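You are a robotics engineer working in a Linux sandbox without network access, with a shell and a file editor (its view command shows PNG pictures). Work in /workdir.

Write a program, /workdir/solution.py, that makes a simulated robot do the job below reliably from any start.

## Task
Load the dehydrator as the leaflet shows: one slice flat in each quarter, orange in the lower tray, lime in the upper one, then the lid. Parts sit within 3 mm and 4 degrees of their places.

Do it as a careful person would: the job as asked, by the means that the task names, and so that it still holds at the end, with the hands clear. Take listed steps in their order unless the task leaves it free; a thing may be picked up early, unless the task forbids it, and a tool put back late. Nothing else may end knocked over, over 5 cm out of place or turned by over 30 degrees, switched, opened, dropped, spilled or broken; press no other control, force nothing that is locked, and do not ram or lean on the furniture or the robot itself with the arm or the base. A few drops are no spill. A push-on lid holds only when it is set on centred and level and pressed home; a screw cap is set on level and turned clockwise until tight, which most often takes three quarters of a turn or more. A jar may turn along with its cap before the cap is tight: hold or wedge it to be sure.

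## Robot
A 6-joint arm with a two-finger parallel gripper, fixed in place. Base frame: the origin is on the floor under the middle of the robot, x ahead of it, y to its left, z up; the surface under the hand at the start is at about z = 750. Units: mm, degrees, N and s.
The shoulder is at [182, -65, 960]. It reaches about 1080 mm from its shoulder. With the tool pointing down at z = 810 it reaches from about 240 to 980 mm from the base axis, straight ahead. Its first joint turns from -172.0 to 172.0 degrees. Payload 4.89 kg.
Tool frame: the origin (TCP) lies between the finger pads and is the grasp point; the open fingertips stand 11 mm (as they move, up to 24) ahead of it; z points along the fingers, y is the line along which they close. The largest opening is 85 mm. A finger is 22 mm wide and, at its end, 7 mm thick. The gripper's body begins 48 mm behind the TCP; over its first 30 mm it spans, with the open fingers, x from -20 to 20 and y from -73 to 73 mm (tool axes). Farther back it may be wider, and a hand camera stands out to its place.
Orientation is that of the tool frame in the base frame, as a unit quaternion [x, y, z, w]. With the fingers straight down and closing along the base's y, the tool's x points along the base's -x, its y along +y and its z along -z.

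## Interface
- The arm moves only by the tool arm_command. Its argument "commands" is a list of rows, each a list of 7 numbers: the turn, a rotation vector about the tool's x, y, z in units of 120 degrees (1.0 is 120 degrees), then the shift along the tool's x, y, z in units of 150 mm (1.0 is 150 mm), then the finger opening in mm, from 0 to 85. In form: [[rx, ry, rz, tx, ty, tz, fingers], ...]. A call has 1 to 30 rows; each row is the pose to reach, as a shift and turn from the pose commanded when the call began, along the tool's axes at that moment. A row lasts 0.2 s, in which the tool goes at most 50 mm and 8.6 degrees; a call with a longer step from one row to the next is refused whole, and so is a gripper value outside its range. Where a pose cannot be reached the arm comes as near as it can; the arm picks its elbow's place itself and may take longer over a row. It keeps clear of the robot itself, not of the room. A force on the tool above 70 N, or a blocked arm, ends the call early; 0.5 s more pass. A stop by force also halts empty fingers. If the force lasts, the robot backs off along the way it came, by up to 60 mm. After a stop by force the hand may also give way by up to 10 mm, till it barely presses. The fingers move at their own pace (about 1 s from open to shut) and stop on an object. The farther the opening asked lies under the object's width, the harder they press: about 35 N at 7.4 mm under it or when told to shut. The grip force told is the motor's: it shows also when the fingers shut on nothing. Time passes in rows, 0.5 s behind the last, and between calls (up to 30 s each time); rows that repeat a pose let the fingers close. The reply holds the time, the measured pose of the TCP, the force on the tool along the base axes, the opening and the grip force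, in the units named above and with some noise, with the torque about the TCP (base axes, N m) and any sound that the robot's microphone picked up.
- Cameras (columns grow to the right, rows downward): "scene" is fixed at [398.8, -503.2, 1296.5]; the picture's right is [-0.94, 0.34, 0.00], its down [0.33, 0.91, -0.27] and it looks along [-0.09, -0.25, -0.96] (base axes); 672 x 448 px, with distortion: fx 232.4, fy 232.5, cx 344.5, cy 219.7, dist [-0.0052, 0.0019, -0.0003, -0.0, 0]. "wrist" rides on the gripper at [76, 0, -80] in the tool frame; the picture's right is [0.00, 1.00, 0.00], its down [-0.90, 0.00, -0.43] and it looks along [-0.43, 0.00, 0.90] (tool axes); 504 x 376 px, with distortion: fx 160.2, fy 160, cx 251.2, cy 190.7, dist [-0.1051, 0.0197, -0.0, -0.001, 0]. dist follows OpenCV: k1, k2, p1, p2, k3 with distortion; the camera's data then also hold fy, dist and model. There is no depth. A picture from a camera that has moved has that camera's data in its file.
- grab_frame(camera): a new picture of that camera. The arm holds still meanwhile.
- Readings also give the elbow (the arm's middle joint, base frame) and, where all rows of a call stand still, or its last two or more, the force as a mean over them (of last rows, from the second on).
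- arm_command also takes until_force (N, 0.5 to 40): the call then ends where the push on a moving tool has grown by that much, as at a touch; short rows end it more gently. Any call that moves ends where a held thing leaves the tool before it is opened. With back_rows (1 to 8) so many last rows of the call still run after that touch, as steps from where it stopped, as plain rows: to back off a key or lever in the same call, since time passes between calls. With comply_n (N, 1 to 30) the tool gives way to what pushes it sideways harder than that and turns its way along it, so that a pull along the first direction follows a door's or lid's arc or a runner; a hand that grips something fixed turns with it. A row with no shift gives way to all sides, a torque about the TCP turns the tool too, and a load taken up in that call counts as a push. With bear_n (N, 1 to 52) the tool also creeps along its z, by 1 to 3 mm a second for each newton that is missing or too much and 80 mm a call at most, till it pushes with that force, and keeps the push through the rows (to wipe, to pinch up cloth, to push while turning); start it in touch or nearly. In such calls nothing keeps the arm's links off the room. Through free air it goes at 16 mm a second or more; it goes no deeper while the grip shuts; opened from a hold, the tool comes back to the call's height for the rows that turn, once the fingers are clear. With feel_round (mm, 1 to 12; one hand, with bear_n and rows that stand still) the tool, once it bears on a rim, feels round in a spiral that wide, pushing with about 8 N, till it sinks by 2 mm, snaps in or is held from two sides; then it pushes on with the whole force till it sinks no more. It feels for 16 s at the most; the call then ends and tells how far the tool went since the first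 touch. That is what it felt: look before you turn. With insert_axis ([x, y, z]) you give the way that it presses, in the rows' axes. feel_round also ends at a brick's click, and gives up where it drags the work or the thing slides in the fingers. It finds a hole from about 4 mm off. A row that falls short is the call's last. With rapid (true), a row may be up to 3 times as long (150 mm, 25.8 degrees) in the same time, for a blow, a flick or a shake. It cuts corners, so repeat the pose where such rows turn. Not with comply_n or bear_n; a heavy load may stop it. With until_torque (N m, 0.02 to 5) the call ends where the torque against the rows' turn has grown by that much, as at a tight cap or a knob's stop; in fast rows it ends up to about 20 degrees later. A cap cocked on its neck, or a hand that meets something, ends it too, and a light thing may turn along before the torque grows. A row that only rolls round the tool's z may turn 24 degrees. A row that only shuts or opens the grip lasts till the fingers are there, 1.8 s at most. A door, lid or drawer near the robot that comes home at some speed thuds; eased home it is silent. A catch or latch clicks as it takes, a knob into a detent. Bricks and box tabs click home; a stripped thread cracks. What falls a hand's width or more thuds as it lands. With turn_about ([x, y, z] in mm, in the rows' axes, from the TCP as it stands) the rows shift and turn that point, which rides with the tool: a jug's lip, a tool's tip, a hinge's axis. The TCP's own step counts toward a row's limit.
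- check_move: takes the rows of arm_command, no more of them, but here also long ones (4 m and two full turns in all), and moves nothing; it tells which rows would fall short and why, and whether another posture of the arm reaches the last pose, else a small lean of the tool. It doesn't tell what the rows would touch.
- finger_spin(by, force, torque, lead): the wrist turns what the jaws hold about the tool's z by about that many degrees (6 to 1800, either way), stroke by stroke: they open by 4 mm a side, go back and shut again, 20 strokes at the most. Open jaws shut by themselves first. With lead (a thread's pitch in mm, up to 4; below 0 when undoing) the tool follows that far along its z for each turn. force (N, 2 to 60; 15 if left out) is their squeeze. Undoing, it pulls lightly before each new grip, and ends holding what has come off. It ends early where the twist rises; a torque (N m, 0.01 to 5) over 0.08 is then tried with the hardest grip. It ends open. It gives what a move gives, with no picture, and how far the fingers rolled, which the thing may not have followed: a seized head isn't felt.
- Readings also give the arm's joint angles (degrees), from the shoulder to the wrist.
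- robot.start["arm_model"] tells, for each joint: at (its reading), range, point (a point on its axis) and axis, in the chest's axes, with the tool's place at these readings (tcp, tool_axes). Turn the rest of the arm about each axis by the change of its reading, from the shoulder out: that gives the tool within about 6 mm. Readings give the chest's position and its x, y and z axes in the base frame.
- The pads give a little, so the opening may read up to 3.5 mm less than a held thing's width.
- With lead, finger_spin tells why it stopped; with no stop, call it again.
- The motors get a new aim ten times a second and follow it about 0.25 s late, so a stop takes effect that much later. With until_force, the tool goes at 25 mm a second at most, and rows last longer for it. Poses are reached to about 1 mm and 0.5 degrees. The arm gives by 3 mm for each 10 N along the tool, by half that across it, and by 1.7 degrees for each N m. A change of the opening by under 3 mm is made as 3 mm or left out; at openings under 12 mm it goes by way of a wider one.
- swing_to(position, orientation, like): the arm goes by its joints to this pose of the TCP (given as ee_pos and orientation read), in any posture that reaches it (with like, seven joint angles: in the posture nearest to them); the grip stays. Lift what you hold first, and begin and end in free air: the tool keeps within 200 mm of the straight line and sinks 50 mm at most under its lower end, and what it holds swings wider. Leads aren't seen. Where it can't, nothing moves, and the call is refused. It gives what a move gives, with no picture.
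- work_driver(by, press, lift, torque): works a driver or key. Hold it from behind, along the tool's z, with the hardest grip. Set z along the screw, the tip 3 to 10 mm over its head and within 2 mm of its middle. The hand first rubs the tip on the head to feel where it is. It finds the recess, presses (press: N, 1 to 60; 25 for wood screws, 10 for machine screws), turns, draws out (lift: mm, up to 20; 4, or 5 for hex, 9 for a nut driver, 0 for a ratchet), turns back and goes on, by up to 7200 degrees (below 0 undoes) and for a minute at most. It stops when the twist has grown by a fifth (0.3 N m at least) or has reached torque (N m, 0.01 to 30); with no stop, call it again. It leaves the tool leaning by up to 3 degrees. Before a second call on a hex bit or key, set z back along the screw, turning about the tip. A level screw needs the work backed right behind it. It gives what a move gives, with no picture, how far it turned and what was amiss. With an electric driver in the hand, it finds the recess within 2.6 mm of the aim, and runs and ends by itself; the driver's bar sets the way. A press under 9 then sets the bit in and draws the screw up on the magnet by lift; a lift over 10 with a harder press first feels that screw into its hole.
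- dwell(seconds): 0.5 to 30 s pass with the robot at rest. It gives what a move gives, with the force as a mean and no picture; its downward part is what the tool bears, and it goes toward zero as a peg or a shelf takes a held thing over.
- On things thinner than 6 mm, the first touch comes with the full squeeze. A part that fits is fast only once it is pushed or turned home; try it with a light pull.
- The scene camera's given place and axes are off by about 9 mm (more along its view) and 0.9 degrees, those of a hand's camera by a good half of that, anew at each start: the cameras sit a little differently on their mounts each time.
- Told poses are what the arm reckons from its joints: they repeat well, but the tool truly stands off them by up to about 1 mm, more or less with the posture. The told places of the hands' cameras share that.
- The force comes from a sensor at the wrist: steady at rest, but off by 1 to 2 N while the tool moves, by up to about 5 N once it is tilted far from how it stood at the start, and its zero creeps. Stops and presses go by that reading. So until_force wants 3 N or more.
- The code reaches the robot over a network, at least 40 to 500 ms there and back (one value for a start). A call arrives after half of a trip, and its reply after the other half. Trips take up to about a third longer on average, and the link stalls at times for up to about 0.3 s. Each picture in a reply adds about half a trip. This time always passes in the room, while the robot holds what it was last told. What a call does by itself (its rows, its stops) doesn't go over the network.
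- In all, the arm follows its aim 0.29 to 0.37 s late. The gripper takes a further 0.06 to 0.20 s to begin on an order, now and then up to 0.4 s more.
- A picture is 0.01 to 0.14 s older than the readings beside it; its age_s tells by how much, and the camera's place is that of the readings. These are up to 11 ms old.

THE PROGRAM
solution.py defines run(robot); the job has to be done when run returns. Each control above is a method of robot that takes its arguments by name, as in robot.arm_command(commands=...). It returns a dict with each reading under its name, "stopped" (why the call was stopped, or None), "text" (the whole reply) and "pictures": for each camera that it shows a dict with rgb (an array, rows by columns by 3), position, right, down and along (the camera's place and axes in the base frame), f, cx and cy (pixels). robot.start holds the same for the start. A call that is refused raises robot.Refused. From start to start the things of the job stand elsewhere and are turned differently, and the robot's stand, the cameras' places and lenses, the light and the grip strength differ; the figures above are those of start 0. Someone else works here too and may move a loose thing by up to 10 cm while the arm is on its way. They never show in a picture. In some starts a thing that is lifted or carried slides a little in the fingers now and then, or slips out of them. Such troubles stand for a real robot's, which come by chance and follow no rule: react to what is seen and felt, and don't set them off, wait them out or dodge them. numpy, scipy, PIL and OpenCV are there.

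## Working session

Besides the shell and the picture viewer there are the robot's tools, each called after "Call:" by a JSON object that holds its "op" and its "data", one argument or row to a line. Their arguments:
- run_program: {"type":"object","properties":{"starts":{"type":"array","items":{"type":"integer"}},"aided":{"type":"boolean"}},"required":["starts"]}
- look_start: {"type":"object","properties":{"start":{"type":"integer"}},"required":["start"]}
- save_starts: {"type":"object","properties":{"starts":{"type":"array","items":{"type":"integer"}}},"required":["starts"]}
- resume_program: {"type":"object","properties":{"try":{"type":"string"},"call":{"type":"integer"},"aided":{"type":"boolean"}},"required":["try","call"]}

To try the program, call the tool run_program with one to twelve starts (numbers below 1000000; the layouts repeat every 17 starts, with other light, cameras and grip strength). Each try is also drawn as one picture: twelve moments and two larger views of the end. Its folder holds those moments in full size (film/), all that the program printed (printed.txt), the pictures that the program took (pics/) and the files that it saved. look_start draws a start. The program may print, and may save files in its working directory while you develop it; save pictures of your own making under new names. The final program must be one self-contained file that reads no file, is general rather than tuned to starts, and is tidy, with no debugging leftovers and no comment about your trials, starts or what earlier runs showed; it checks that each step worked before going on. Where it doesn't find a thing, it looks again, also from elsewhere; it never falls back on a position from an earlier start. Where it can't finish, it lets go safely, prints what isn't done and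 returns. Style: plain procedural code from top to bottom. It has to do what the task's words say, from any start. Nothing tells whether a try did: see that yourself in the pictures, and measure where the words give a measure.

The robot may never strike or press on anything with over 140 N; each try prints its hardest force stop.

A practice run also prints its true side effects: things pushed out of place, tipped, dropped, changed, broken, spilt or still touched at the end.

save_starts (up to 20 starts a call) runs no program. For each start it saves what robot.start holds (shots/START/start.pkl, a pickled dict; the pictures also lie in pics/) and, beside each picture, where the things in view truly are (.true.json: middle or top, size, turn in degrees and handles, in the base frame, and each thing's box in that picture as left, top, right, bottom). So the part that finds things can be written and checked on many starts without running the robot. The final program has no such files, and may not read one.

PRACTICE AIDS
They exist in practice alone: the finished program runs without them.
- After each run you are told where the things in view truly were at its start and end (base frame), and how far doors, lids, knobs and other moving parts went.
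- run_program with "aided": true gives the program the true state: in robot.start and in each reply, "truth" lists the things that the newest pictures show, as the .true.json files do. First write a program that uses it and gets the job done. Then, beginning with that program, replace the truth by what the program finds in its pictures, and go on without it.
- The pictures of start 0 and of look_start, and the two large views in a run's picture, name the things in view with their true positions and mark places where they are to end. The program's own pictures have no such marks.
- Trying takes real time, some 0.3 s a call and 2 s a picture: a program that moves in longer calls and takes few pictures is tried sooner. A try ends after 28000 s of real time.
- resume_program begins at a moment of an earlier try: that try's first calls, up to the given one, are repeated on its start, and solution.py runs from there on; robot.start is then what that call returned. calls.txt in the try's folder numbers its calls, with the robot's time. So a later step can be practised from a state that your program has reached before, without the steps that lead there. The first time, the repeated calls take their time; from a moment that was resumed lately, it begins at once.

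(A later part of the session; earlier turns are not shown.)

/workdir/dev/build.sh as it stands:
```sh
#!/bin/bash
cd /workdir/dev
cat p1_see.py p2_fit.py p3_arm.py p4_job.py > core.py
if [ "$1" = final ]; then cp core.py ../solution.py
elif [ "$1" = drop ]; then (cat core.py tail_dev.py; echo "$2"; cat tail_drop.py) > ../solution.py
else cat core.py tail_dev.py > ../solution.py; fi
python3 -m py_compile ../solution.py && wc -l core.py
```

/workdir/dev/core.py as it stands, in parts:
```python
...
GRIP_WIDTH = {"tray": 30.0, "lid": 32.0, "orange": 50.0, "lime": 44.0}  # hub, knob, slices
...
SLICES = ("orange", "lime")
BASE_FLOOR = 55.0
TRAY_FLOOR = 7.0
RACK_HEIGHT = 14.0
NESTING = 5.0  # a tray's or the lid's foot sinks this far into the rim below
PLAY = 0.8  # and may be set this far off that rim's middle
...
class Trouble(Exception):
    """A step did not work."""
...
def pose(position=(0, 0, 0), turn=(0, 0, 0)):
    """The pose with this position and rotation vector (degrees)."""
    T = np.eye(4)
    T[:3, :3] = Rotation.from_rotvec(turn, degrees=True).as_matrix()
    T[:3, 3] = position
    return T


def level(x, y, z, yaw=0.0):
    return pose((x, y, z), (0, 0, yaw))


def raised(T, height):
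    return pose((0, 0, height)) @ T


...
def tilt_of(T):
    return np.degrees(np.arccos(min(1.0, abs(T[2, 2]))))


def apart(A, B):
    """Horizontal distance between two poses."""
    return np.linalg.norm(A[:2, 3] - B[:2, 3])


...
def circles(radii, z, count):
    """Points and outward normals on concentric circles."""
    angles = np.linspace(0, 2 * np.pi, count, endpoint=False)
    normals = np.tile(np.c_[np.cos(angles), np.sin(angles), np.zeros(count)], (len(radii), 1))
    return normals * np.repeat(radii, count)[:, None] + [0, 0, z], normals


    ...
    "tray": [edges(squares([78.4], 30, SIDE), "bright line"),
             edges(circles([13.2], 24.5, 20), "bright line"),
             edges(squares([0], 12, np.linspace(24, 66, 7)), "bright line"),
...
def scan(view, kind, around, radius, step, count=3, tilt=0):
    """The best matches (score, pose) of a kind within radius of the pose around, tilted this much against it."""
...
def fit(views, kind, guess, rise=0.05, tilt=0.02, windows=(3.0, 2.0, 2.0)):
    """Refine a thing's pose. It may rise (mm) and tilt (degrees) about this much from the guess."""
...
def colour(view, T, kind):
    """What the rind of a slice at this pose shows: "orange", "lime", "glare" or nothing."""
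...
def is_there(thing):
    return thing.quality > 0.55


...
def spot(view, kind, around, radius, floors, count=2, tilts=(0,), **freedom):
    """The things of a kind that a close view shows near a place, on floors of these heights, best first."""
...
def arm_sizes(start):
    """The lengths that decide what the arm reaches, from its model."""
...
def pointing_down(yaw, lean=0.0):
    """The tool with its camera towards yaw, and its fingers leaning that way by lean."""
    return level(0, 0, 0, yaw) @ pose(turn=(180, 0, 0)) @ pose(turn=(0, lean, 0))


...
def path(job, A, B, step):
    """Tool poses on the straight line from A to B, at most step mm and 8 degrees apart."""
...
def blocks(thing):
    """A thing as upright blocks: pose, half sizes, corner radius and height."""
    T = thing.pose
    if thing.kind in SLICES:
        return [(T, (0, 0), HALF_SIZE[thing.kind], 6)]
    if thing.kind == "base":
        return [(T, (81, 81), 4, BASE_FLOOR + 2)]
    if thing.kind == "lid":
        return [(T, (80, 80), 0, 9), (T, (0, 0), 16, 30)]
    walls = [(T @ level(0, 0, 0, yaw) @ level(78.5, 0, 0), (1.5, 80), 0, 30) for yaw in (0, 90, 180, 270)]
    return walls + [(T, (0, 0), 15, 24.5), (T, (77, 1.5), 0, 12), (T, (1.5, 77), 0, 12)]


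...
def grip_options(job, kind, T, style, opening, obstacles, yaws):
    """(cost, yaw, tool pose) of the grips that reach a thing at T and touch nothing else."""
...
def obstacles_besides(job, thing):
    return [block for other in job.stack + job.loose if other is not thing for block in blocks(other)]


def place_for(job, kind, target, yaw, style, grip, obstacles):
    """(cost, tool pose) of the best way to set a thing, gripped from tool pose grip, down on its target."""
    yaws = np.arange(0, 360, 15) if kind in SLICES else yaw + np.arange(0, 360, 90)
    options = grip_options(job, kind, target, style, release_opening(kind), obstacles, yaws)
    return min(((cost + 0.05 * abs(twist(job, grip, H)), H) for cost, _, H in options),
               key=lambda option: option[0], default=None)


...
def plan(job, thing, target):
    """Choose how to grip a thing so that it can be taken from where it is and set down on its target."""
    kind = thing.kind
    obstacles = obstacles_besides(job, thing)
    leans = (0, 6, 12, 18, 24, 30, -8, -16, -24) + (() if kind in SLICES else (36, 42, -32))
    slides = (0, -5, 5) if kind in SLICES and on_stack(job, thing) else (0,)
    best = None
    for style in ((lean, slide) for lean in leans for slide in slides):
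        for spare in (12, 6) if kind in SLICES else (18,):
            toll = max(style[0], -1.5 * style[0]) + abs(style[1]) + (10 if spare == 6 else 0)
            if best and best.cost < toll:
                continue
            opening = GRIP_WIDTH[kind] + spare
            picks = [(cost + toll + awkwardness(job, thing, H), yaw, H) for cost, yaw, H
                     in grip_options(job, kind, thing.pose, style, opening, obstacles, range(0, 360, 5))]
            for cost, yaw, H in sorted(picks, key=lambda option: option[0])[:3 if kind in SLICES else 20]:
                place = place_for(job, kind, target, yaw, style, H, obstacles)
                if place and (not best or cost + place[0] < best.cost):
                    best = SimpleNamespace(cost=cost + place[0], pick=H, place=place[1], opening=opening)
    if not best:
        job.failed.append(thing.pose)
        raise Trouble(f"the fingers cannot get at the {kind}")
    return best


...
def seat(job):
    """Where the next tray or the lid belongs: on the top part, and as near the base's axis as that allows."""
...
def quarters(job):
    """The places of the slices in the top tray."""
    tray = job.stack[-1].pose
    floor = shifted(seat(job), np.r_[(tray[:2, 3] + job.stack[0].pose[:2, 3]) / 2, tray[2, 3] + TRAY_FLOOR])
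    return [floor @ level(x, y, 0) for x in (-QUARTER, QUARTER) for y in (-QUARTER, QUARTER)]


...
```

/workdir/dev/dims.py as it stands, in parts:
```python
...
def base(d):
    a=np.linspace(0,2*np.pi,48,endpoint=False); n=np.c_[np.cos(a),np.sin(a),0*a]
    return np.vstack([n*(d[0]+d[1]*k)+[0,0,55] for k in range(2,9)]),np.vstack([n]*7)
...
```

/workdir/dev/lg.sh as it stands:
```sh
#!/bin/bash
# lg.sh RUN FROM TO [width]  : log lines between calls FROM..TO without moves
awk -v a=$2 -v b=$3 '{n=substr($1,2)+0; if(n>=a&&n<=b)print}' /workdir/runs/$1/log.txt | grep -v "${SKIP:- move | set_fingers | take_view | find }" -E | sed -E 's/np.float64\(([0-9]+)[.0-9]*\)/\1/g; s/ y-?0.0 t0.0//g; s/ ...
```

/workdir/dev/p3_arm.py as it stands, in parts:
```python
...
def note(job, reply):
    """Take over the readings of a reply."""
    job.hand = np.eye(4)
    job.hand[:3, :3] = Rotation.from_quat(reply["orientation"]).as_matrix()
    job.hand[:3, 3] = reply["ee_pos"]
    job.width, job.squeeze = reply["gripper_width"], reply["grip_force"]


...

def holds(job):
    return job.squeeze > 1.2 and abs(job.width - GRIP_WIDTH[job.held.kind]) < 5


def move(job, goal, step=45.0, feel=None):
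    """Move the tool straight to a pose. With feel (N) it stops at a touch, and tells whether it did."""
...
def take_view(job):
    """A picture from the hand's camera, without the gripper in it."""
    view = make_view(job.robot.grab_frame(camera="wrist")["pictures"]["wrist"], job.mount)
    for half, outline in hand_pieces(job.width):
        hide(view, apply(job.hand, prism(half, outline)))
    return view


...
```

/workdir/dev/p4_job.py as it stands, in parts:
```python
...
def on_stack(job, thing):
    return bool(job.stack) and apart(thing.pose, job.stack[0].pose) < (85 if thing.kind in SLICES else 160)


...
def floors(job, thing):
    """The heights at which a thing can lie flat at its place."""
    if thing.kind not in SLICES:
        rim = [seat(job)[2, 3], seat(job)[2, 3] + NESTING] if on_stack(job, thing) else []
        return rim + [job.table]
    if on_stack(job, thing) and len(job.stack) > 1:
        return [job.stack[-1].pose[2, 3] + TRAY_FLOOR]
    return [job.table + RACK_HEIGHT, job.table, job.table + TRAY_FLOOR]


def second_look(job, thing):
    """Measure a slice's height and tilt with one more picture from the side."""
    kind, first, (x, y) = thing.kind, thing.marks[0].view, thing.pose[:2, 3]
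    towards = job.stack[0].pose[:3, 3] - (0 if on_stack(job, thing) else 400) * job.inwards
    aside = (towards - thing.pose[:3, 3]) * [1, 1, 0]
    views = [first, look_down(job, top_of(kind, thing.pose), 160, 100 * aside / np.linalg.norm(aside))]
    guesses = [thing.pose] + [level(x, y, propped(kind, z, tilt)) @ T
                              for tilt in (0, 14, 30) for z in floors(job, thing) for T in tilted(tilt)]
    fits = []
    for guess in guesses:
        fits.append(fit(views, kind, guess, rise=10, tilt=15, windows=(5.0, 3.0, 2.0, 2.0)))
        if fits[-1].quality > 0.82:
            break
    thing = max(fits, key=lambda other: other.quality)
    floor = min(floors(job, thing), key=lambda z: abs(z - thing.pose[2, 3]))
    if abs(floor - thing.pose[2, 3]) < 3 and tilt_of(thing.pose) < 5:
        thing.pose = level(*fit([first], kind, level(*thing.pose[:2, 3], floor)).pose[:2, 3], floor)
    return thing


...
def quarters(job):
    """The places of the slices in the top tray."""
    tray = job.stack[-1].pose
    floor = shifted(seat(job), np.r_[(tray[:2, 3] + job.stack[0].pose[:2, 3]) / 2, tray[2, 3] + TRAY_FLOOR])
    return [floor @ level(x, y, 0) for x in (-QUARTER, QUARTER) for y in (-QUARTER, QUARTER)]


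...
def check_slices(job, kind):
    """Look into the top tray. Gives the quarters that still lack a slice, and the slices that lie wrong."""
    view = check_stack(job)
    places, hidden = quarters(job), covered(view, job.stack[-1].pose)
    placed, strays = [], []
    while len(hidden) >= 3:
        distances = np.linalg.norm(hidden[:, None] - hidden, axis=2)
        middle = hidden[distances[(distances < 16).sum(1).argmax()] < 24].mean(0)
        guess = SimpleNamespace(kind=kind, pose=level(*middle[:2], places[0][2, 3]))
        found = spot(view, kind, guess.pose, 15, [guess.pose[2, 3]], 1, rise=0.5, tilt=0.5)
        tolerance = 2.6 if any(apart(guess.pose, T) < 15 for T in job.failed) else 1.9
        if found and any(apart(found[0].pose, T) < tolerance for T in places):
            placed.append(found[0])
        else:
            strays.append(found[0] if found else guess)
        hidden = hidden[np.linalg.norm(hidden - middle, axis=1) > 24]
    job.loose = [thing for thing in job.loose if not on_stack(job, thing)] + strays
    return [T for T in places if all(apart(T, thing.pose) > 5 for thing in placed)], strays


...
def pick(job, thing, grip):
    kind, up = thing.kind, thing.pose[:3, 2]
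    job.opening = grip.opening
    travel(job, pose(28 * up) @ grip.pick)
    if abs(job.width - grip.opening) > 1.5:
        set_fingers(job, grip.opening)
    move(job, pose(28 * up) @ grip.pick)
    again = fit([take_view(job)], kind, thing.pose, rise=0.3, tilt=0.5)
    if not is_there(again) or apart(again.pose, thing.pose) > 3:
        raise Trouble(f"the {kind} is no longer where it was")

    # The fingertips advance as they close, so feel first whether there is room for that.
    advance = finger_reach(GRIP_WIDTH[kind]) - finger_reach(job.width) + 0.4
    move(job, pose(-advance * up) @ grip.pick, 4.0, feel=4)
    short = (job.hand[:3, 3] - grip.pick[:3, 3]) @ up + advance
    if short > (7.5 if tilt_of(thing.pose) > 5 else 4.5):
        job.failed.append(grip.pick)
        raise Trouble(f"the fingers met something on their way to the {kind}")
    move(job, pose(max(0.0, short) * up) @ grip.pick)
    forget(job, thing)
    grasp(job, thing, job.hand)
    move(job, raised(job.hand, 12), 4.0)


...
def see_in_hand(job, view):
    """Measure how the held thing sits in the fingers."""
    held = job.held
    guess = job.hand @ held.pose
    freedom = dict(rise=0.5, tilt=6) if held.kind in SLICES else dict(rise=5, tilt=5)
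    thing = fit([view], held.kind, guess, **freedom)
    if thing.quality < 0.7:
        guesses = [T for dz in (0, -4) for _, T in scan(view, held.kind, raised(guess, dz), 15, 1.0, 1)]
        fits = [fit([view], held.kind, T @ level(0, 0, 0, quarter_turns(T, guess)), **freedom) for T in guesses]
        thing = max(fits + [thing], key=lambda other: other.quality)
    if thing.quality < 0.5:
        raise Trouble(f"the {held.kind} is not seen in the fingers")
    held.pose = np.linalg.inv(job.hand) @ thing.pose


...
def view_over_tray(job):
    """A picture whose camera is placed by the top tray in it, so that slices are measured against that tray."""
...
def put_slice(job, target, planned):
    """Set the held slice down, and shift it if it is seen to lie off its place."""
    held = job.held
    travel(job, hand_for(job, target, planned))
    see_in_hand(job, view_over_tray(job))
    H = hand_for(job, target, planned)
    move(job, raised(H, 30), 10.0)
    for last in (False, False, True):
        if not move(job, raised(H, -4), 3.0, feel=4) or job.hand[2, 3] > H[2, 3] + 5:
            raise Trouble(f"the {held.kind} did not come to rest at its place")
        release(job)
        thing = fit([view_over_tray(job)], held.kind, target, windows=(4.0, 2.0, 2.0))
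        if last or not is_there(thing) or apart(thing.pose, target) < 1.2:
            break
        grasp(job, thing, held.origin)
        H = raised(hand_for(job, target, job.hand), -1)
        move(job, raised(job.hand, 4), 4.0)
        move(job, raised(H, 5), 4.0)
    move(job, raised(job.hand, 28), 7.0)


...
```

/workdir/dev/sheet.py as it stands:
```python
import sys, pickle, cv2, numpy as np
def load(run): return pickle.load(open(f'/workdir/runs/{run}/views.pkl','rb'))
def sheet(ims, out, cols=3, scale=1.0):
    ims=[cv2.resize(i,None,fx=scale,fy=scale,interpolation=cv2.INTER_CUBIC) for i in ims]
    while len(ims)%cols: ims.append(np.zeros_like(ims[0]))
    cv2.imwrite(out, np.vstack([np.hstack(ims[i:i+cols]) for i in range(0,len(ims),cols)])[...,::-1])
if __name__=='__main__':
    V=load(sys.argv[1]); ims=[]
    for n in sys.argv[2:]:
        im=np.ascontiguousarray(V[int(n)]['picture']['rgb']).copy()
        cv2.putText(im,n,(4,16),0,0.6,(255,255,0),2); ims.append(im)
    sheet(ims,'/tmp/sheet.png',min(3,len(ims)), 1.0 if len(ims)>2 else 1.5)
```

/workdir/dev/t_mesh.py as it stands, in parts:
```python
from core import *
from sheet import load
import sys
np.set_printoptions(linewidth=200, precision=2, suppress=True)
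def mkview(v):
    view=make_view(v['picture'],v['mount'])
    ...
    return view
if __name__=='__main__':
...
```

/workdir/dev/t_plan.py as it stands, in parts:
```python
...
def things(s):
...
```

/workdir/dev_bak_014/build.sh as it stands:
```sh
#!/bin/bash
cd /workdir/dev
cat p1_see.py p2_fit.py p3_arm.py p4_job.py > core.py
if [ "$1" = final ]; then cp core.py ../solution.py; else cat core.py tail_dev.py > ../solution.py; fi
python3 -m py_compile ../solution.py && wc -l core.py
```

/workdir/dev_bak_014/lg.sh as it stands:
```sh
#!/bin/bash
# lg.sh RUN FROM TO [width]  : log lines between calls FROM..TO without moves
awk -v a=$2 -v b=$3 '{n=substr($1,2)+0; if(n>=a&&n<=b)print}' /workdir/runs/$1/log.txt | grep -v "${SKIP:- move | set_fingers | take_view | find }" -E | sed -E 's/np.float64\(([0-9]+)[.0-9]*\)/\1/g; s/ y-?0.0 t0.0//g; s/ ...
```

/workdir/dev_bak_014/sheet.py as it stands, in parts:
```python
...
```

Call:
{"op": "resume_program", "data": {
  "try": "018_start35",
  "call": 134
}}

```text
start 35: the program ran to its end; ended at 233 s after 2 calls; force stops 0; side effects: dryer orange4 is still touched; picture: runs/019_start35/film.png
truly, at the start (base frame, mm): dehydrator base middle [415.0, -719.0, 781.0], turned 174.0 degrees; drying tray middle [640.0, -704.0, 765.0], turned -171.0 degrees; orange slice middle [686.0, -535.0, 767.0], turned 176.0 degrees; orange slice middle [622.0, -531.0, 767.0], turned -144.0 degrees; orange slice middle [557.0, -527.0, 767.0], turned -104.0 degrees; orange slice middle [492.0, -523.0, 767.0], turned -64.0 degrees; drying tray middle [209.0, -694.0, 765.0], turned -180.0 degrees; lime slice middle [382.0, -568.0, 767.0], turned 177.0 degrees; lime slice middle [317.0, -565.0, 767.0],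 turned -143.0 degrees; lime slice middle [252.0, -562.0, 767.0], turned -103.0 degrees; lime slice middle [187.0, -558.0, 767.0], turned -63.0 degrees; dehydrator lid middle [4.0, -657.0, 765.0], turned 111.0 degrees; draining rack middle [285.0, -563.0, 757.0], turned 177.0 degrees
truly, at the end (base frame, mm): dehydrator base middle [415.0, -719.0, 781.0], turned 174.0 degrees; drying tray middle [414.0, -721.0, 822.0], turned 174.0 degrees; orange slice middle [451.0, -767.0, 817.0], turned -154.0 degrees; orange slice middle [369.0, -758.0, 817.0], turned -114.0 degrees; orange slice middle [460.0, -685.0, 817.0], turned -76.0 degrees; orange slice middle [492.0, -523.0, 767.0], turned -64.0 degrees; drying tray middle [209.0, -694.0, 765.0], turned -180.0 degrees; lime slice middle [382.0, -568.0, 767.0], turned 177.0 degrees; lime slice middle [317.0, -565.0, 767.0], turned -143.0 degrees; lime slice middle [252.0, -562.0, 767.0], turned -103.0 degrees; lime slice middle [187.0, -558.0, 767.0], turned -63.0 degrees; dehydrator lid middle [4.0, -657.0, 765.0], turned 111.0 degrees; draining rack middle [589.0, -529.0, 757.0], turned 176.0 degrees; draining rack middle [285.0, -563.0, 757.0], turned 177.0 degrees; leaflet middle [370.0, -934.0, 883.0], turned 178.0 degrees
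clock: 230.4
ee_pos: [492.2, -522.2, 782.2]
orientation: [0.996, 0.087, -0.003, -0.001]
wrist_force: [0.1, 0.1, 0.5]
mean force: [0.05, 0.12, 0.54]
moment: [-0.01, 0.01, 0.0]
gripper_width: 49.2
grip_force: 0.0
joint angles: [-61.7, 40.0, 0.0, 91.7, 131.4, 90.2, 108.3]
elbow: [196.1, -237.1, 1285.2]
joints allow a turn about the tool's z of: [60.0, -280.0]
chest position: [0.0, 0.0, 960.0]
chest axes: [[1.0, 0.0, 0.0], [0.0, 1.0, 0.0], [0.0, 0.0, 1.0]]
49.2 7.1
49.2 7.4
```

```bash
cd /workdir/dev; SKIP=" move | set_fingers | find | follow_stack | check_stack " ./lg.sh 018_start35 172 184 250; python3 sheet.py 018_start35 52 53 54
```

```text
[172 286s] fill_tray [orange] TROUBLE the orange was dropped on purpose
[174 288s] let_go [] -> None 
[176 290s] TRUTH [('orange', 385, -668, 817, -70, 0), ('rack', 589, -530, 757, 177, 0)]
[176 290s] take_view [] -> view49 
[176 290s] spot [orange (383.7,-666.5,813.0) 15 [813.0] 1] -> [orange(385.4,-667.4,813.0 y-0.0 t0.1)q0.67] 
[176 290s] spot [orange (452.0,-766.5,813.0) 15 [813.0] 1] -> [orange(451.1,-765.5,813.0 y0.0 t0.1)q0.98] 
[176 290s] spot [orange (461.1,-683.0,813.0) 15 [813.0] 1] -> [orange(460.0,-684.0,813.0 y-0.0 t0.1)q0.90] 
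[176 290s] spot [orange (367.7,-757.9,813.0) 15 [813.0] 1] -> [orange(369.6,-756.8,813.0 y0.0 t0.1)q0.92] 
[176 290s] check_slices [orange] -> [[(378.5,-674.8,813.0 y83.7 t0.0)] [orange(385.4,-667.4,813.0 y-0.0 t0.1)q0.67]] [base(414.8,-720.0,749.0 y83.7 t0.0)q0.93 tray(414.8,-720.1,806.0 y83.7 t0.0)q0.90]
[178 291s] take_view [] -> view50 
[178 291s] spot [orange (385.4,-667.4,813.0 y-0.0 t0.1) 20 [813.0] 5 [0]] -> [orange(385.4,-666.9,815.1 y0.0 t2.0)q0.81] 
[180 293s] take_view [] -> view51 
[180 293s] second_look [orange(385.4,-666.9,815.1 y0.0 t2.0)q0.81] -> orange(384.8,-667.4,811.9 y-0.7 t7.9)q0.77 
[180 293s] examine [orange(385.4,-667.4,813.0 y-0.0 t0.1)q0.67] -> orange(384.8,-667.4,811.9 y-0.7 t7.9)q0.77 
[180 293s] plan [orange(384.8,-667.4,811.9 y-0.7 t7.9)q0.77 (378.5,-674.8,813.0 y83.7 t0.0)] -> cost 60.0 pick (383.7,-669.6,831.3 y49.6 t7.9) place (381.7,-678.7,831.9 y128.7 t0.0) open 56.0 
[183 304s] take_view [] -> view52 
[183 304s] pick [orange(384.8,-667.4,811.9 y-0.7 t7.9)q0.77 cost 60.0 pick (383.7,-669.6,831.3 y49.6 t7.9) place (381.7,-678.7,831.9 y128.7 t0.0) open 56.0] TROUBLE the orange is no longer where it was
[183 304s] fill_tray [orange] TROUBLE the orange is no longer where it was
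[184 306s] let_go [] -> None 
```

View /tmp/sheet.png

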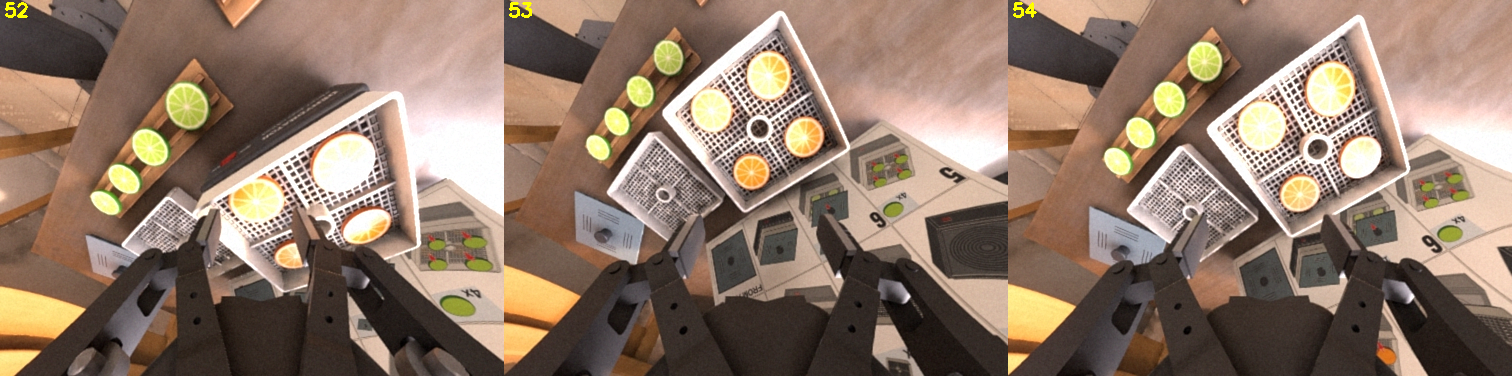

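```bash
cd /workdir/dev; cp -r /workdir/dev /workdir/dev_bak_019; python3 - <<'E'
import re
def sub(f,a,b):
    s=open(f).read(); assert s.count(a)==1,(f,a,s.count(a)); open(f,'w').write(s.replace(a,b))
sub('p3_arm.py','''def holds(job):
    return job.squeeze''','''def holds(job):
    """Whether the fingers have the held thing between them. The squeeze may take a moment to build up."""
    if job.squeeze < 1.5:
        note(job, job.robot.dwell(seconds=0.6))
    return job.squeeze''')
sub('p4_job.py','''        guesses = [T for dz in (0, -4) for _, T in scan(view, held.kind, raised(guess, dz), 15, 1.0, 1)]
''','''        sags = (0,) if held.kind in SLICES else (0, 4)
        guesses = [T for sag in sags for _, T in scan(view, held.kind, raised(guess, -sag), 15, 1.0, 1)]
''')
sub('p4_job.py','''        if not move(job, raised(H, -4), 3.0, feel=4) or job.hand[2, 3] > H[2, 3] + 5:''',
'''        if not move(job, raised(H, -10), 3.0, feel=4) or job.hand[2, 3] > H[2, 3] + 8:''')
sub('p4_job.py','''    floor = min(floors(job, thing), key=lambda z: abs(z - thing.pose[2, 3]))
    if abs(floor - thing.pose[2, 3]) < 3 and tilt_of(thing.pose) < 5:
''','''    height = thing.pose[2, 3]
    floor = min(floors(job, thing), key=lambda z: abs(z - height))
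    if height < min(floors(job, thing)) + 1.5 or (abs(floor - height) < 3 and tilt_of(thing.pose) < 5):
''')
sub('p4_job.py','''    again = fit([take_view(job)], kind, thing.pose, rise=0.3, tilt=0.5)
    if not is_there(again) or apart(again.pose, thing.pose) > 3:
        raise Trouble(f"the {kind} is no longer where it was")
''','''    if kind in SLICES and on_stack(job, thing):
        view_over_tray(job)  # the wall may hide the slice, so it is the tray that has to be in its place
    else:
        again = fit([take_view(job)], kind, thing.pose, rise=0.3, tilt=0.5)
        if not is_there(again) or apart(again.pose, thing.pose) > 3:
            raise Trouble(f"the {kind} is no longer where it was")
''')
E
./build.sh; cat t_plan2.py | head -40; SKIP=" move | set_fingers | find | follow_stack | check_stack " ./lg.sh 018_start10 274 283 330
```

```text
1175 core.py
exec(open('t_plan.py').read().split("for s in range(17):")[0])
for s in range(17):
    T=things(s); base=[t for t in T if t.kind=='base'][0]
    job=SimpleNamespace(arm=arm_sizes(d),held=None,table=750,loose=[t for t in T if t is not base],stack=[base],failed=[],rows={},middle=base.pose,inwards=np.array([0,-1.,0]),hand=level(400,-600,1000)@pointing_down(90),width=85)
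    out=[]
    for kind,t in zip(SLICES,sorted([t for t in T if t.kind=='tray'],key=lambda t:-t.pose[0,3])):
        forget(job,t); t.pose=seat(job); job.stack.append(t)
        row=sorted([x for x in T if x.kind==kind],key=lambda x:-apart(x.pose,base.pose)); job.rows[kind]=long_way(row)
        for x,q in zip(row,sorted(quarters(job),key=lambda T:-np.hypot(*T[:2,3]))):
            try: g=plan(job,x,q); out.append(f'{g.cost:.0f}/{tilt_of(g.pick):.0f}'); job.hand=g.place
            except Trouble as e: out.append('XXX')
            forget(job,x)
    print(s,*out)
[276 514s] take_view [] -> view68 
[276 514s] spot [orange (424.0,-823.2,813.8) 15 [813.8] 1] -> [orange(426.7,-821.8,813.8 y0.0 t0.1)q0.94] 
[276 514s] spot [orange (510.9,-824.5,813.8) 15 [813.8] 1] -> [orange(510.2,-822.1,813.8 y-0.0 t0.1)q0.94] 
[276 514s] spot [orange (508.9,-737.3,813.8) 15 [813.8] 1] -> [orange(508.6,-738.9,813.8)q0.90] 
[276 514s] check_slices [orange] -> [[(426.5,-740.3,813.8 y0.7 t0.0)] []] [base(467.9,-781.2,749.8 y0.6 t0.0)q0.95 tray(468.1,-780.5,806.8 y0.7 t0.0)q0.94]
[278 518s] take_view [] -> view69 
[278 518s] spot [orange (566.8,-679.1,749.8) 125 [763.8 749.8] 5 [0]] -> [orange(591.1,-741.3,760.5 y-0.0 t0.6)q1.00] 
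[278 518s] spot [orange (566.8,-679.1,749.8) 125 [763.8 749.8 756.8] 5 [0 10 21 33]] -> [orange(591.1,-741.3,760.5 y-0.0 t0.6)q1.00 orange(498.1,-746.2,768.3 y-4.1 t28.9)q0.58] 
[280 522s] take_view [] -> view70 
[280 522s] spot [orange (591.1,-741.3,760.5 y-0.0 t0.6) 125 [763.8 749.8] 5 [0]] -> [orange(592.8,-744.6,760.8 y-0.1 t4.3)q1.00] 
[282 524s] take_view [] -> view71 
[282 524s] second_look [orange(592.8,-744.6,760.8 y-0.1 t4.3)q1.00] -> orange(592.1,-745.0,749.8)q1.00 
[282 524s] examine [orange(566.8,-679.1,749.8)q1.00] -> orange(592.1,-745.0,749.8)q1.00 
[282 524s] plan [orange(592.1,-745.0,749.8)q1.00 (426.5,-740.3,813.8 y0.7 t0.0)] TROUBLE the fingers cannot get at the orange
[282 524s] fill_tray [orange] TROUBLE the fingers cannot get at the orange
[283 527s] let_go [] -> None 
[283 527s] cpu 56.5
```

```bash
cd /workdir/dev; cat t_plan.py | head -20; cat > t_plan3.py <<'E'
exec(open('t_plan.py').read().split("for s in range(17):")[0])
s=10
T=things(s); base=[t for t in T if t.kind=='base'][0]
job=SimpleNamespace(arm=arm_sizes(d),held=None,table=750,loose=[],stack=[base],failed=[],rows={},middle=base.pose,inwards=np.array([0,-1.,0]),hand=level(400,-600,1000)@pointing_down(90),width=85)
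trays=[t for t in T if t.kind=='tray']
for n in (1,2):
    t=trays[n-1]; t.pose=seat(job); job.stack.append(t); kind=SLICES[n-1]
    ob=obstacles_besides(job,None)
    for side,name in (((1,0),'+x'),((0,1),'+y'),((-1,0),'-x')):
        for gap in (26,32,40,50,60):
            P=level(*(base.pose[:2,3]+np.array(side)*(84+gap)+np.array(side[::-1])*30),750)
            out=[]
            for lean in (0,6,12,18,24,30,36,42,-8,-16,-24,-32):
                o=grip_options(job,kind,P,(lean,0),GRIP_WIDTH[kind]+6,ob,range(0,360,10))
                if o: out.append(lean)
            print(kind,name,gap,out)
    for q in quarters(job):
        print('place',np.round(q[:2,3]),[lean for lean in (0,6,12,18,24,30,36,42,-8,-16,-24,-32) if place_for(job,kind,q,0,(lean,0),job.hand,ob)])
E
python3 t_plan3.py
```

```text
from core import *
import core, pickle, json, time
d=pickle.load(open('../shots/0/start.pkl','rb'))
def things(s):
    out={}
    for ss in (s,s+17):
      for c in ('scene','wrist'):
        t=json.load(open(f'../shots/{ss}/pics/000_{c}.true.json'))
        t=t if isinstance(t,list) else t.get('things',t)
        for x in t:
            k=[w for w in ('base','tray','lid','orange','lime') if w in x['name']]
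            if k and 'yaw' in x: out[(k[0],*[round(v/10) for v in x['centre'][:2]])]=SimpleNamespace(kind=k[0],pose=level(*x['centre'][:2],x['centre'][2]-HEIGHT[k[0]]/2,x['yaw']))
      if len(out)>=12: break
    return list(out.values())
def fake_move(job,goal,step=45,feel=None):
    job.least=min([job.least]+[leeway(job,T) for T in path(job,job.hand,goal,step)]); job.hand=goal; job.n+=1
core.move=fake_move; core.take_view=lambda job:None; core.set_fingers=lambda job,o:None
f=lambda H:f'y{yaw_of(H):.0f} t{tilt_of(H):.0f}'
for s in range(17):
    T=things(s); base=[t for t in T if t.kind=='base'][0]
orange +x 26 []
orange +x 32 []
orange +x 40 [42]
orange +x 50 [24, 30, 36, 42, -24, -32]
orange +x 60 [18, 24, 30, 36, 42, -24, -32]
orange +y 26 [12, 18, 24, 30, 36, 42, -16, -24, -32]
orange +y 32 [12, 18, 24, 30, 36, 42, -8, -16, -24, -32]
orange +y 40 [12, 18, 24, 30, 36, 42, -8, -16, -24, -32]
orange +y 50 [0, 12, 18, 24, 30, 36, 42, -8, -16, -24, -32]
orange +y 60 [0, 12, 18, 24, 30, 36, 42, -8, -16, -24, -32]
orange -x 26 [12, 18, 24, 30, 36, 42, -16, -24, -32]
orange -x 32 [12, 18, 24, 30, 36, 42, -8, -16, -24, -32]
orange -x 40 [0, 12, 18, 24, 30, 36, 42, -8, -16, -24, -32]
orange -x 50 [0, 6, 12, 18, 24, 30, 36, 42, -8, -16, -24, -32]
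orange -x 60 [0, 12, 18, 24, 30, 36, 42, -8, -16, -24, -32]
place [ 509. -738.] [0, 6, 12, 18, 24, 42, -8, -16, -24]
place [ 511. -820.] [12, 18, 24, 30, 36, 42, -8, -16, -24, -32]
place [ 427. -740.] [0, 6, 12, 18, 24, -8, -16, -24]
place [ 429. -822.] [0, 6, 12, 18, 24, 30, 36, 42, -8, -16, -24, -32]
lime +x 26 []
lime +x 32 []
lime +x 40 [36, 42]
lime +x 50 [30, 36, 42, -32]
lime +x 60 [24, 30, 36, 42, -24, -32]
lime +y 26 [36, 42, -24, -32]
lime +y 32 [30, 36, 42, -24, -32]
lime +y 40 [30, 36, 42, -16, -24, -32]
lime +y 50 [24, 30, 36, 42, -8, -16, -24, -32]
lime +y 60 [0, 12, 18, 24, 30, 36, 42, -8, -16, -24, -32]
lime -x 26 [36, 42, -24, -32]
lime -x 32 [30, 36, 42, -16, -24, -32]
lime -x 40 [30, 36, 42, -16, -24, -32]
lime -x 50 [24, 30, 36, 42, -8, -16, -24, -32]
lime -x 60 [0, 12, 18, 24, 30, 36, 42, -8, -16, -24, -32]
place [ 509. -738.] [0, 6, 12, 18, 24, 30, 36, 42, -8, -16, -24, -32]
place [ 511. -820.] [12, 18, 24, 30, 36, 42, -16, -24, -32]
place [ 427. -740.] [0, 6, 12, 18, 24, 30, 36, -8, -16, -24, -32]
place [ 429. -822.] [6, 12, 18, 24, 30, 36, 42, -8, -16, -24, -32]
```

```bash
cd /workdir/dev; python3 - <<'E'
def sub(f,a,b):
    s=open(f).read(); assert s.count(a)==1,(f,a,s.count(a)); open(f,'w').write(s.replace(a,b))
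sub('p3_arm.py','''    leans = (0, 6, 12, 18, 24, 30, -8, -16, -24) + (() if kind in SLICES else (36, 42, -32))
''','''    leans = (0, 6, 12, -8, 18, 24, -16, 30, 36, -24, 42, -32)
''')
sub('p1_see.py','TRAY_FLOOR = 7.0\n','TRAY_FLOOR = 7.0\nHUB_TOP = 24.5\n')
sub('p1_see.py','circles([13.2], 24.5, 20)','circles([13.2], HUB_TOP, 20)')
sub('p3_arm.py','(T, (0, 0), 15, 24.5)','(T, (0, 0), 15, HUB_TOP)')
E
./build.sh; cat > t_hub.py <<'E'
from core import *
from sheet import load
from t_mesh import mkview
import sys,glob,os,re
qs=[]
for f in sorted(sum([glob.glob('/workdir/runs/%s*'%r) for r in sys.argv[1:]],[])):
    if not os.path.exists(f+'/views.pkl'): continue
    V=load(os.path.basename(f)); L=open(f+'/log.txt').read().split('\n'); last=None
    for l in L:
        m=re.search(r'check_stack \[\] -> view(\d+) .*tray\(([-\d.]+),([-\d.]+),([-\d.]+) y([-\d.]+)[^)]*\)q[\d.]+\]$',l)
        if m: last=m
        m2=re.search(r'check_slices \[(\w+)\] ->',l)
        if m2 and last:
            view=mkview(V[int(last[1])]); T=level(*map(float,last.groups()[1:])); kind=m2[1]
            hub=raised(T,HUB_TOP)
            s=scan(view,kind,hub,14,1.25,1)[0]; t=fit([view],kind,s[1],rise=2,tilt=8)
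            qs.append((s[0],t.quality))
            if t.quality>0.5: print(os.path.basename(f),last[1],kind,round(s[0],2),round(t.quality,2),colour(view,t.pose,kind),round(apart(t.pose,hub),1))
print(len(qs),np.quantile(qs,[.5,.9,.99],axis=0))
E
python3 t_hub.py 014 015 016 018
```

```text
1176 core.py
014_start17 48 lime 0.18 0.56 glare 6.2
014_start20 40 lime 0.24 0.52 None 6.0
014_start20 50 lime 0.22 0.52 glare 6.9
014_start23 50 lime 0.23 0.54 glare 5.5
014_start25 60 lime 0.2 0.52 glare 5.5
014_start26 55 lime 0.17 0.56 glare 5.2
014_start27 41 lime 0.2 0.54 glare 6.4
014_start27 46 lime 0.16 0.54 glare 5.0
014_start27 56 lime 0.17 0.52 glare 4.9
014_start28 50 lime 0.18 0.54 glare 5.6
014_start28 55 lime 0.23 0.52 glare 5.4
015_start18 50 lime 0.22 0.54 None 5.3
015_start18 56 lime 0.24 0.54 glare 5.6
015_start18 69 lime 0.22 0.52 glare 5.3
015_start21 68 lime 0.2 0.54 glare 7.0
015_start24 35 orange 0.17 0.52 None 9.3
015_start24 42 orange 0.15 0.52 None 10.1
015_start24 55 lime 0.18 0.52 glare 7.0
015_start31 46 lime 0.16 0.52 glare 6.0
015_start31 52 lime 0.21 0.52 glare 7.1
016_start3 81 lime 0.2 0.56 glare 5.6
016_start32 78 lime 0.18 0.52 glare 7.0
016_start33 51 lime 0.22 0.56 glare 6.5
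016_start33 57 lime 0.16 0.52 glare 7.3
016_start33 63 lime 0.18 0.54 glare 7.3
016_start33 67 lime 0.23 0.52 glare 6.7
016_start33 84 lime 0.23 0.52 glare 6.3
016_start33 88 lime 0.22 0.52 glare 6.2
016_start33 92 lime 0.22 0.56 glare 6.5
016_start34 79 lime 0.22 0.52 glare 6.1
016_start34 85 lime 0.2 0.52 None 7.2
016_start34 97 lime 0.19 0.52 glare 7.1
016_start36 82 lime 0.21 0.54 None 7.1
018_start0 52 orange 0.15 0.52 None 10.7
018_start0 88 lime 0.17 0.52 glare 5.4
018_start33 50 lime 0.19 0.54 glare 6.7
018_start33 64 lime 0.17 0.52 glare 6.2
018_start33 70 lime 0.19 0.52 glare 7.1
018_start33 76 lime 0.18 0.52 glare 7.4
018_start7 60 lime 0.61 0.98 lime 10.5
018_start7 66 lime 0.57 0.9 lime 10.4
018_start7 72 lime 0.62 0.96 lime 10.6
018_start7 78 lime 0.65 0.98 lime 10.6
018_start7 86 lime 0.59 0.88 lime 10.4
018_start7 94 lime 0.58 0.9 lime 10.4
018_start7 102 lime 0.55 0.9 lime 10.3
018_start7 110 lime 0.52 0.92 lime 10.3
018_start7 118 lime 0.53 0.88 lime 10.4
018_start7 126 lime 0.54 0.9 lime 10.3
324 [[0.18 0.46]
 [0.22 0.52]
 [0.58 0.91]]
```

```bash
cd /workdir/dev; python3 - <<'E'
def sub(f,a,b):
    s=open(f).read(); assert s.count(a)==1,(f,a,s.count(a)); open(f,'w').write(s.replace(a,b))
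sub('p4_job.py','''        return [job.stack[-1].pose[2, 3] + TRAY_FLOOR]
''','''        tray = job.stack[-1].pose
        return [tray[2, 3] + (HUB_TOP if apart(tray, thing.pose) < 15 else TRAY_FLOOR)]
''')
sub('p4_job.py','''    placed, strays = [], []
    while len(hidden)''','''    hub = raised(job.stack[-1].pose, HUB_TOP)
    placed, strays = [], [thing for thing in spot(view, kind, hub, 14, [hub[2, 3]], 1) if thing.quality > 0.75]
    while len(hidden)''')
E
./build.sh; python3 t_plan2.py; cat tail_drop.py
```

```text
1178 core.py
0 10/0 9/0 8/0 8/0 4/0 4/0 4/0 4/0
1 11/0 9/0 9/0 9/0 4/0 3/0 4/0 10/0
2 10/0 9/0 8/0 8/0 4/0 3/0 3/0 6/0
3 10/0 9/0 8/0 8/0 4/0 3/0 3/0 3/0
4 10/0 9/0 9/0 8/0 3/0 3/0 12/0 22/8
5 10/0 8/0 8/0 8/0 4/0 3/0 3/0 13/0
6 9/0 8/0 11/0 15/0 4/0 4/0 3/0 10/0
7 10/0 8/0 8/0 14/0 3/0 2/0 3/0 13/0
8 10/0 9/0 8/0 8/0 4/0 3/0 3/0 4/0
9 10/0 8/0 8/0 8/0 3/0 3/0 3/0 12/0
10 40/8 12/0 8/0 8/0 17/12 9/6 3/0 12/0
11 11/0 9/0 8/0 8/0 4/0 4/0 3/0 3/0
12 10/0 9/0 9/0 15/0 10/6 4/0 4/0 4/0
13 9/0 7/0 7/0 7/0 4/0 3/0 3/0 3/0
14 9/0 7/0 7/0 7/0 4/0 3/0 3/0 10/0
15 10/0 9/0 8/0 14/0 5/0 4/0 4/0 4/0
16 26/6 8/0 8/0 8/0 18/12 4/0 4/0 4/0


# ======== dev only: let things fall on purpose, to practise the recovery
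_pick0, _plan0, _D = pick, plan, {'n': 0}
def plan(job, thing, target):
    _D['target'] = target
    return _plan0(job, thing, target)
def pick(job, thing, grip):
    _pick0(job, thing, grip)
    rng = _D.setdefault('rng', np.random.default_rng(int(abs(job.mount[0, 3]) * 1e4) + DROP_SEED))
    if _D['n'] >= DROP_MAX or rng.random() > DROP_P[thing.kind]: return
    _D['n'] += 1
    H = lifted(job, job.hand, job.held)
    if rng.random() < DROP_NEAR:
        off = np.r_[rng.uniform(-16, 16, 2), -rng.uniform(0, 40)]
    else:
        off = (_D['target'][:3, 3] - thing.pose[:3, 3]) * [1, 1, 0] * rng.uniform(0.1, 1.0)
    move(job, H, 25.0); move(job, pose(off) @ H, 25.0)
    _log('DROP', thing.kind, _f(job.hand @ job.held.pose))
    keep = job.opening; set_fingers(job, GRIP_WIDTH[thing.kind] + 8); set_fingers(job, keep)
    raise Trouble(f"the {thing.kind} was dropped on purpose")
```

```bash
cd /workdir/dev; ./build.sh drop "DROP_SEED=1; DROP_MAX=3; DROP_NEAR=0.4; DROP_P=dict(tray=0.35,lid=0.6,orange=0.3,lime=0.5)"
```

```text
1178 core.py
```

Call:
{"op": "run_program", "data": {
  "starts": [10,35,7,16],
  "aided": true
}}

```text
start 10: the program ran to its end; ended at 611 s after 360 calls; force stops 0; side effects: none; picture: runs/020_start10/film.png
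truly, at the start (base frame, mm): dehydrator base middle [469.0, -780.0, 781.0], turned -179.0 degrees; drying tray middle [705.0, -789.0, 765.0], turned -177.0 degrees; orange slice middle [724.0, -630.0, 767.0], turned 169.0 degrees; orange slice middle [661.0, -618.0, 767.0], turned -151.0 degrees; orange slice middle [597.0, -606.0, 767.0], turned -111.0 degrees; orange slice middle [533.0, -594.0, 767.0], turned -71.0 degrees; drying tray middle [265.0, -764.0, 765.0], turned 177.0 degrees; lime slice middle [411.0, -628.0, 767.0], turned 175.0 degrees; lime slice middle [346.0, -622.0, 767.0], turned -145.0 degrees; lime slice middle [282.0, -616.0, 767.0], turned -105.0 degrees; lime slice middle [217.0, -611.0, 767.0], turned -65.0 degrees; dehydrator lid middle [38.0, -708.0, 765.0], turned -43.0 degrees; draining rack middle [314.0, -619.0, 757.0], turned 175.0 degrees
truly, at the end (base frame, mm): dehydrator base middle [469.0, -780.0, 781.0], turned -179.0 degrees; drying tray middle [468.0, -780.0, 822.0], turned -179.0 degrees; drying tray middle [468.0, -780.0, 847.0], turned -179.0 degrees; dehydrator lid middle [469.0, -781.0, 872.0], turned 1.0 degrees; leaflet middle [469.0, -992.0, 883.0], turned 179.0 degrees; draining rack middle [314.0, -620.0, 757.0], turned 175.0 degrees; draining rack middle [629.0, -612.0, 757.0], turned 169.0 degrees
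At the orange slices: the orange was dropped on purpose.
At the orange slices: the orange was dropped on purpose.
At the upper tray: the tray was dropped on purpose.
The dehydrator is loaded.

start 35: the program ran to its end; ended at 540 s after 352 calls; force stops 0; side effects: none; picture: runs/020_start35/film.png
truly, at the start (base frame, mm): dehydrator base middle [415.0, -719.0, 781.0], turned 174.0 degrees; drying tray middle [640.0, -704.0, 765.0], turned -171.0 degrees; orange slice middle [686.0, -535.0, 767.0], turned 176.0 degrees; orange slice middle [622.0, -531.0, 767.0], turned -144.0 degrees; orange slice middle [557.0, -527.0, 767.0], turned -104.0 degrees; orange slice middle [492.0, -523.0, 767.0], turned -64.0 degrees; drying tray middle [209.0, -694.0, 765.0], turned -180.0 degrees; lime slice middle [382.0, -568.0, 767.0], turned 177.0 degrees; lime slice middle [317.0, -565.0, 767.0], turned -143.0 degrees; lime slice middle [252.0, -562.0, 767.0], turned -103.0 degrees; lime slice middle [187.0, -558.0, 767.0], turned -63.0 degrees; dehydrator lid middle [4.0, -657.0, 765.0], turned 111.0 degrees; draining rack middle [285.0, -563.0, 757.0], turned 177.0 degrees
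truly, at the end (base frame, mm): dehydrator base middle [415.0, -719.0, 781.0], turned 174.0 degrees; drying tray middle [414.0, -720.0, 822.0], turned 174.0 degrees; drying tray middle [414.0, -720.0, 847.0], turned 174.0 degrees; dehydrator lid middle [413.0, -720.0, 872.0], turned 84.0 degrees; draining rack middle [284.0, -563.0, 757.0], turned 177.0 degrees; leaflet middle [370.0, -934.0, 883.0], turned 178.0 degrees; draining rack middle [589.0, -529.0, 757.0], turned 176.0 degrees
At the orange slices: the orange was dropped on purpose.
At the orange slices: the orange was dropped on purpose.
At the orange slices: the orange was dropped on purpose.
The dehydrator is loaded.

start 7: the program ran to its end; ended at 435 s after 317 calls; force stops 0; side effects: none; picture: runs/020_start7/film.png
truly, at the start (base frame, mm): dehydrator base middle [328.0, -768.0, 781.0], turned -175.0 degrees; drying tray middle [563.0, -767.0, 765.0], turned -179.0 degrees; orange slice middle [597.0, -591.0, 767.0], turned -175.0 degrees; orange slice middle [532.0, -597.0, 767.0], turned -135.0 degrees; orange slice middle [467.0, -602.0, 767.0], turned -95.0 degrees; orange slice middle [402.0, -608.0, 767.0], turned -55.0 degrees; drying tray middle [95.0, -777.0, 765.0], turned -171.0 degrees; lime slice middle [303.0, -622.0, 767.0], turned 168.0 degrees; lime slice middle [240.0, -608.0, 767.0], turned -152.0 degrees; lime slice middle [177.0, -594.0, 767.0], turned -112.0 degrees; lime slice middle [113.0, -580.0, 767.0], turned -72.0 degrees; dehydrator lid middle [-131.0, -715.0, 765.0], turned 61.0 degrees; draining rack middle [208.0, -601.0, 757.0], turned 168.0 degrees
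truly, at the end (base frame, mm): dehydrator lid middle [328.0, -770.0, 872.0], turned 95.0 degrees; leaflet middle [243.0, -989.0, 883.0], turned -180.0 degrees; draining rack middle [208.0, -601.0, 757.0], turned 168.0 degrees; draining rack middle [499.0, -600.0, 757.0], turned -175.0 degrees
At the lower tray: the tray was dropped on purpose.
At the lower tray: the tray was dropped on purpose.
At the upper tray: the tray was dropped on purpose.
The dehydrator is loaded.

start 16: the program ran to its end; ended at 520 s after 316 calls; force stops 0; side effects: none; picture: runs/020_start16/film.png
truly, at the start (base frame, mm): dehydrator base middle [479.0, -762.0, 781.0], turned -175.0 degrees; drying tray middle [718.0, -740.0, 765.0], turned -2.0 degrees; orange slice middle [712.0, -578.0, 767.0], turned 178.0 degrees; orange slice middle [647.0, -576.0, 767.0], turned -142.0 degrees; orange slice middle [582.0, -574.0, 767.0], turned -102.0 degrees; orange slice middle [517.0, -572.0, 767.0], turned -62.0 degrees; drying tray middle [283.0, -771.0, 765.0], turned -172.0 degrees; lime slice middle [378.0, -586.0, 767.0], turned -174.0 degrees; lime slice middle [313.0, -592.0, 767.0], turned -134.0 degrees; lime slice middle [248.0, -599.0, 767.0], turned -94.0 degrees; lime slice middle [184.0, -605.0, 767.0], turned -54.0 degrees; dehydrator lid middle [42.0, -842.0, 765.0], turned -64.0 degrees; draining rack middle [615.0, -575.0, 757.0], turned 178.0 degrees; draining rack middle [281.0, -596.0, 757.0], turned -174.0 degrees
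truly, at the end (base frame, mm): dehydrator base middle [479.0, -762.0, 781.0], turned -175.0 degrees; drying tray middle [479.0, -764.0, 822.0], turned 5.0 degrees; drying tray middle [479.0, -763.0, 847.0], turned -174.0 degrees; dehydrator lid middle [480.0, -763.0, 872.0], turned -84.0 degrees; leaflet middle [481.0, -991.0, 883.0], turned -179.0 degrees; draining rack middle [281.0, -596.0, 757.0], turned -174.0 degrees; draining rack middle [615.0, -575.0, 757.0], turned 178.0 degrees
At the lower tray: the tray was dropped on purpose.
At the lower tray: the tray was dropped on purpose.
At the lower tray: the tray was dropped on purpose.
The dehydrator is loaded.
```

```bash
cd /workdir/dev; python3 ev.py 020; grep -c . ../runs/020_start*/log.txt; grep -h "TROUBLE" ../runs/020_start*/log.txt | grep -v "on purpose" | cut -c1-200
```

```text
020_start10 8 slices vs base max 1.3 vs tray max 2.1 z [817, 842] parts [(1.4, 822, 0), (1.4, 847, 0), (0.0, 872, 0)]
020_start16 8 slices vs base max 2.0 vs tray max 2.0 z [817, 842] parts [(1.0, 822, 0), (0.1, 847, 1), (0.9, 872, 1)]
020_start35 8 slices vs base max 2.0 vs tray max 1.5 z [817, 842] parts [(0.9, 822, 0), (0.9, 847, 0), (1.9, 872, 0)]
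020_start7 8 slices vs base max 2.6 vs tray max 1.6 z [817, 842] parts [(0.1, 822, 0), (1.1, 847, 0), (1.0, 872, 0)]
../runs/020_start10/log.txt:620
../runs/020_start16/log.txt:546
../runs/020_start35/log.txt:622
../runs/020_start7/log.txt:551
```

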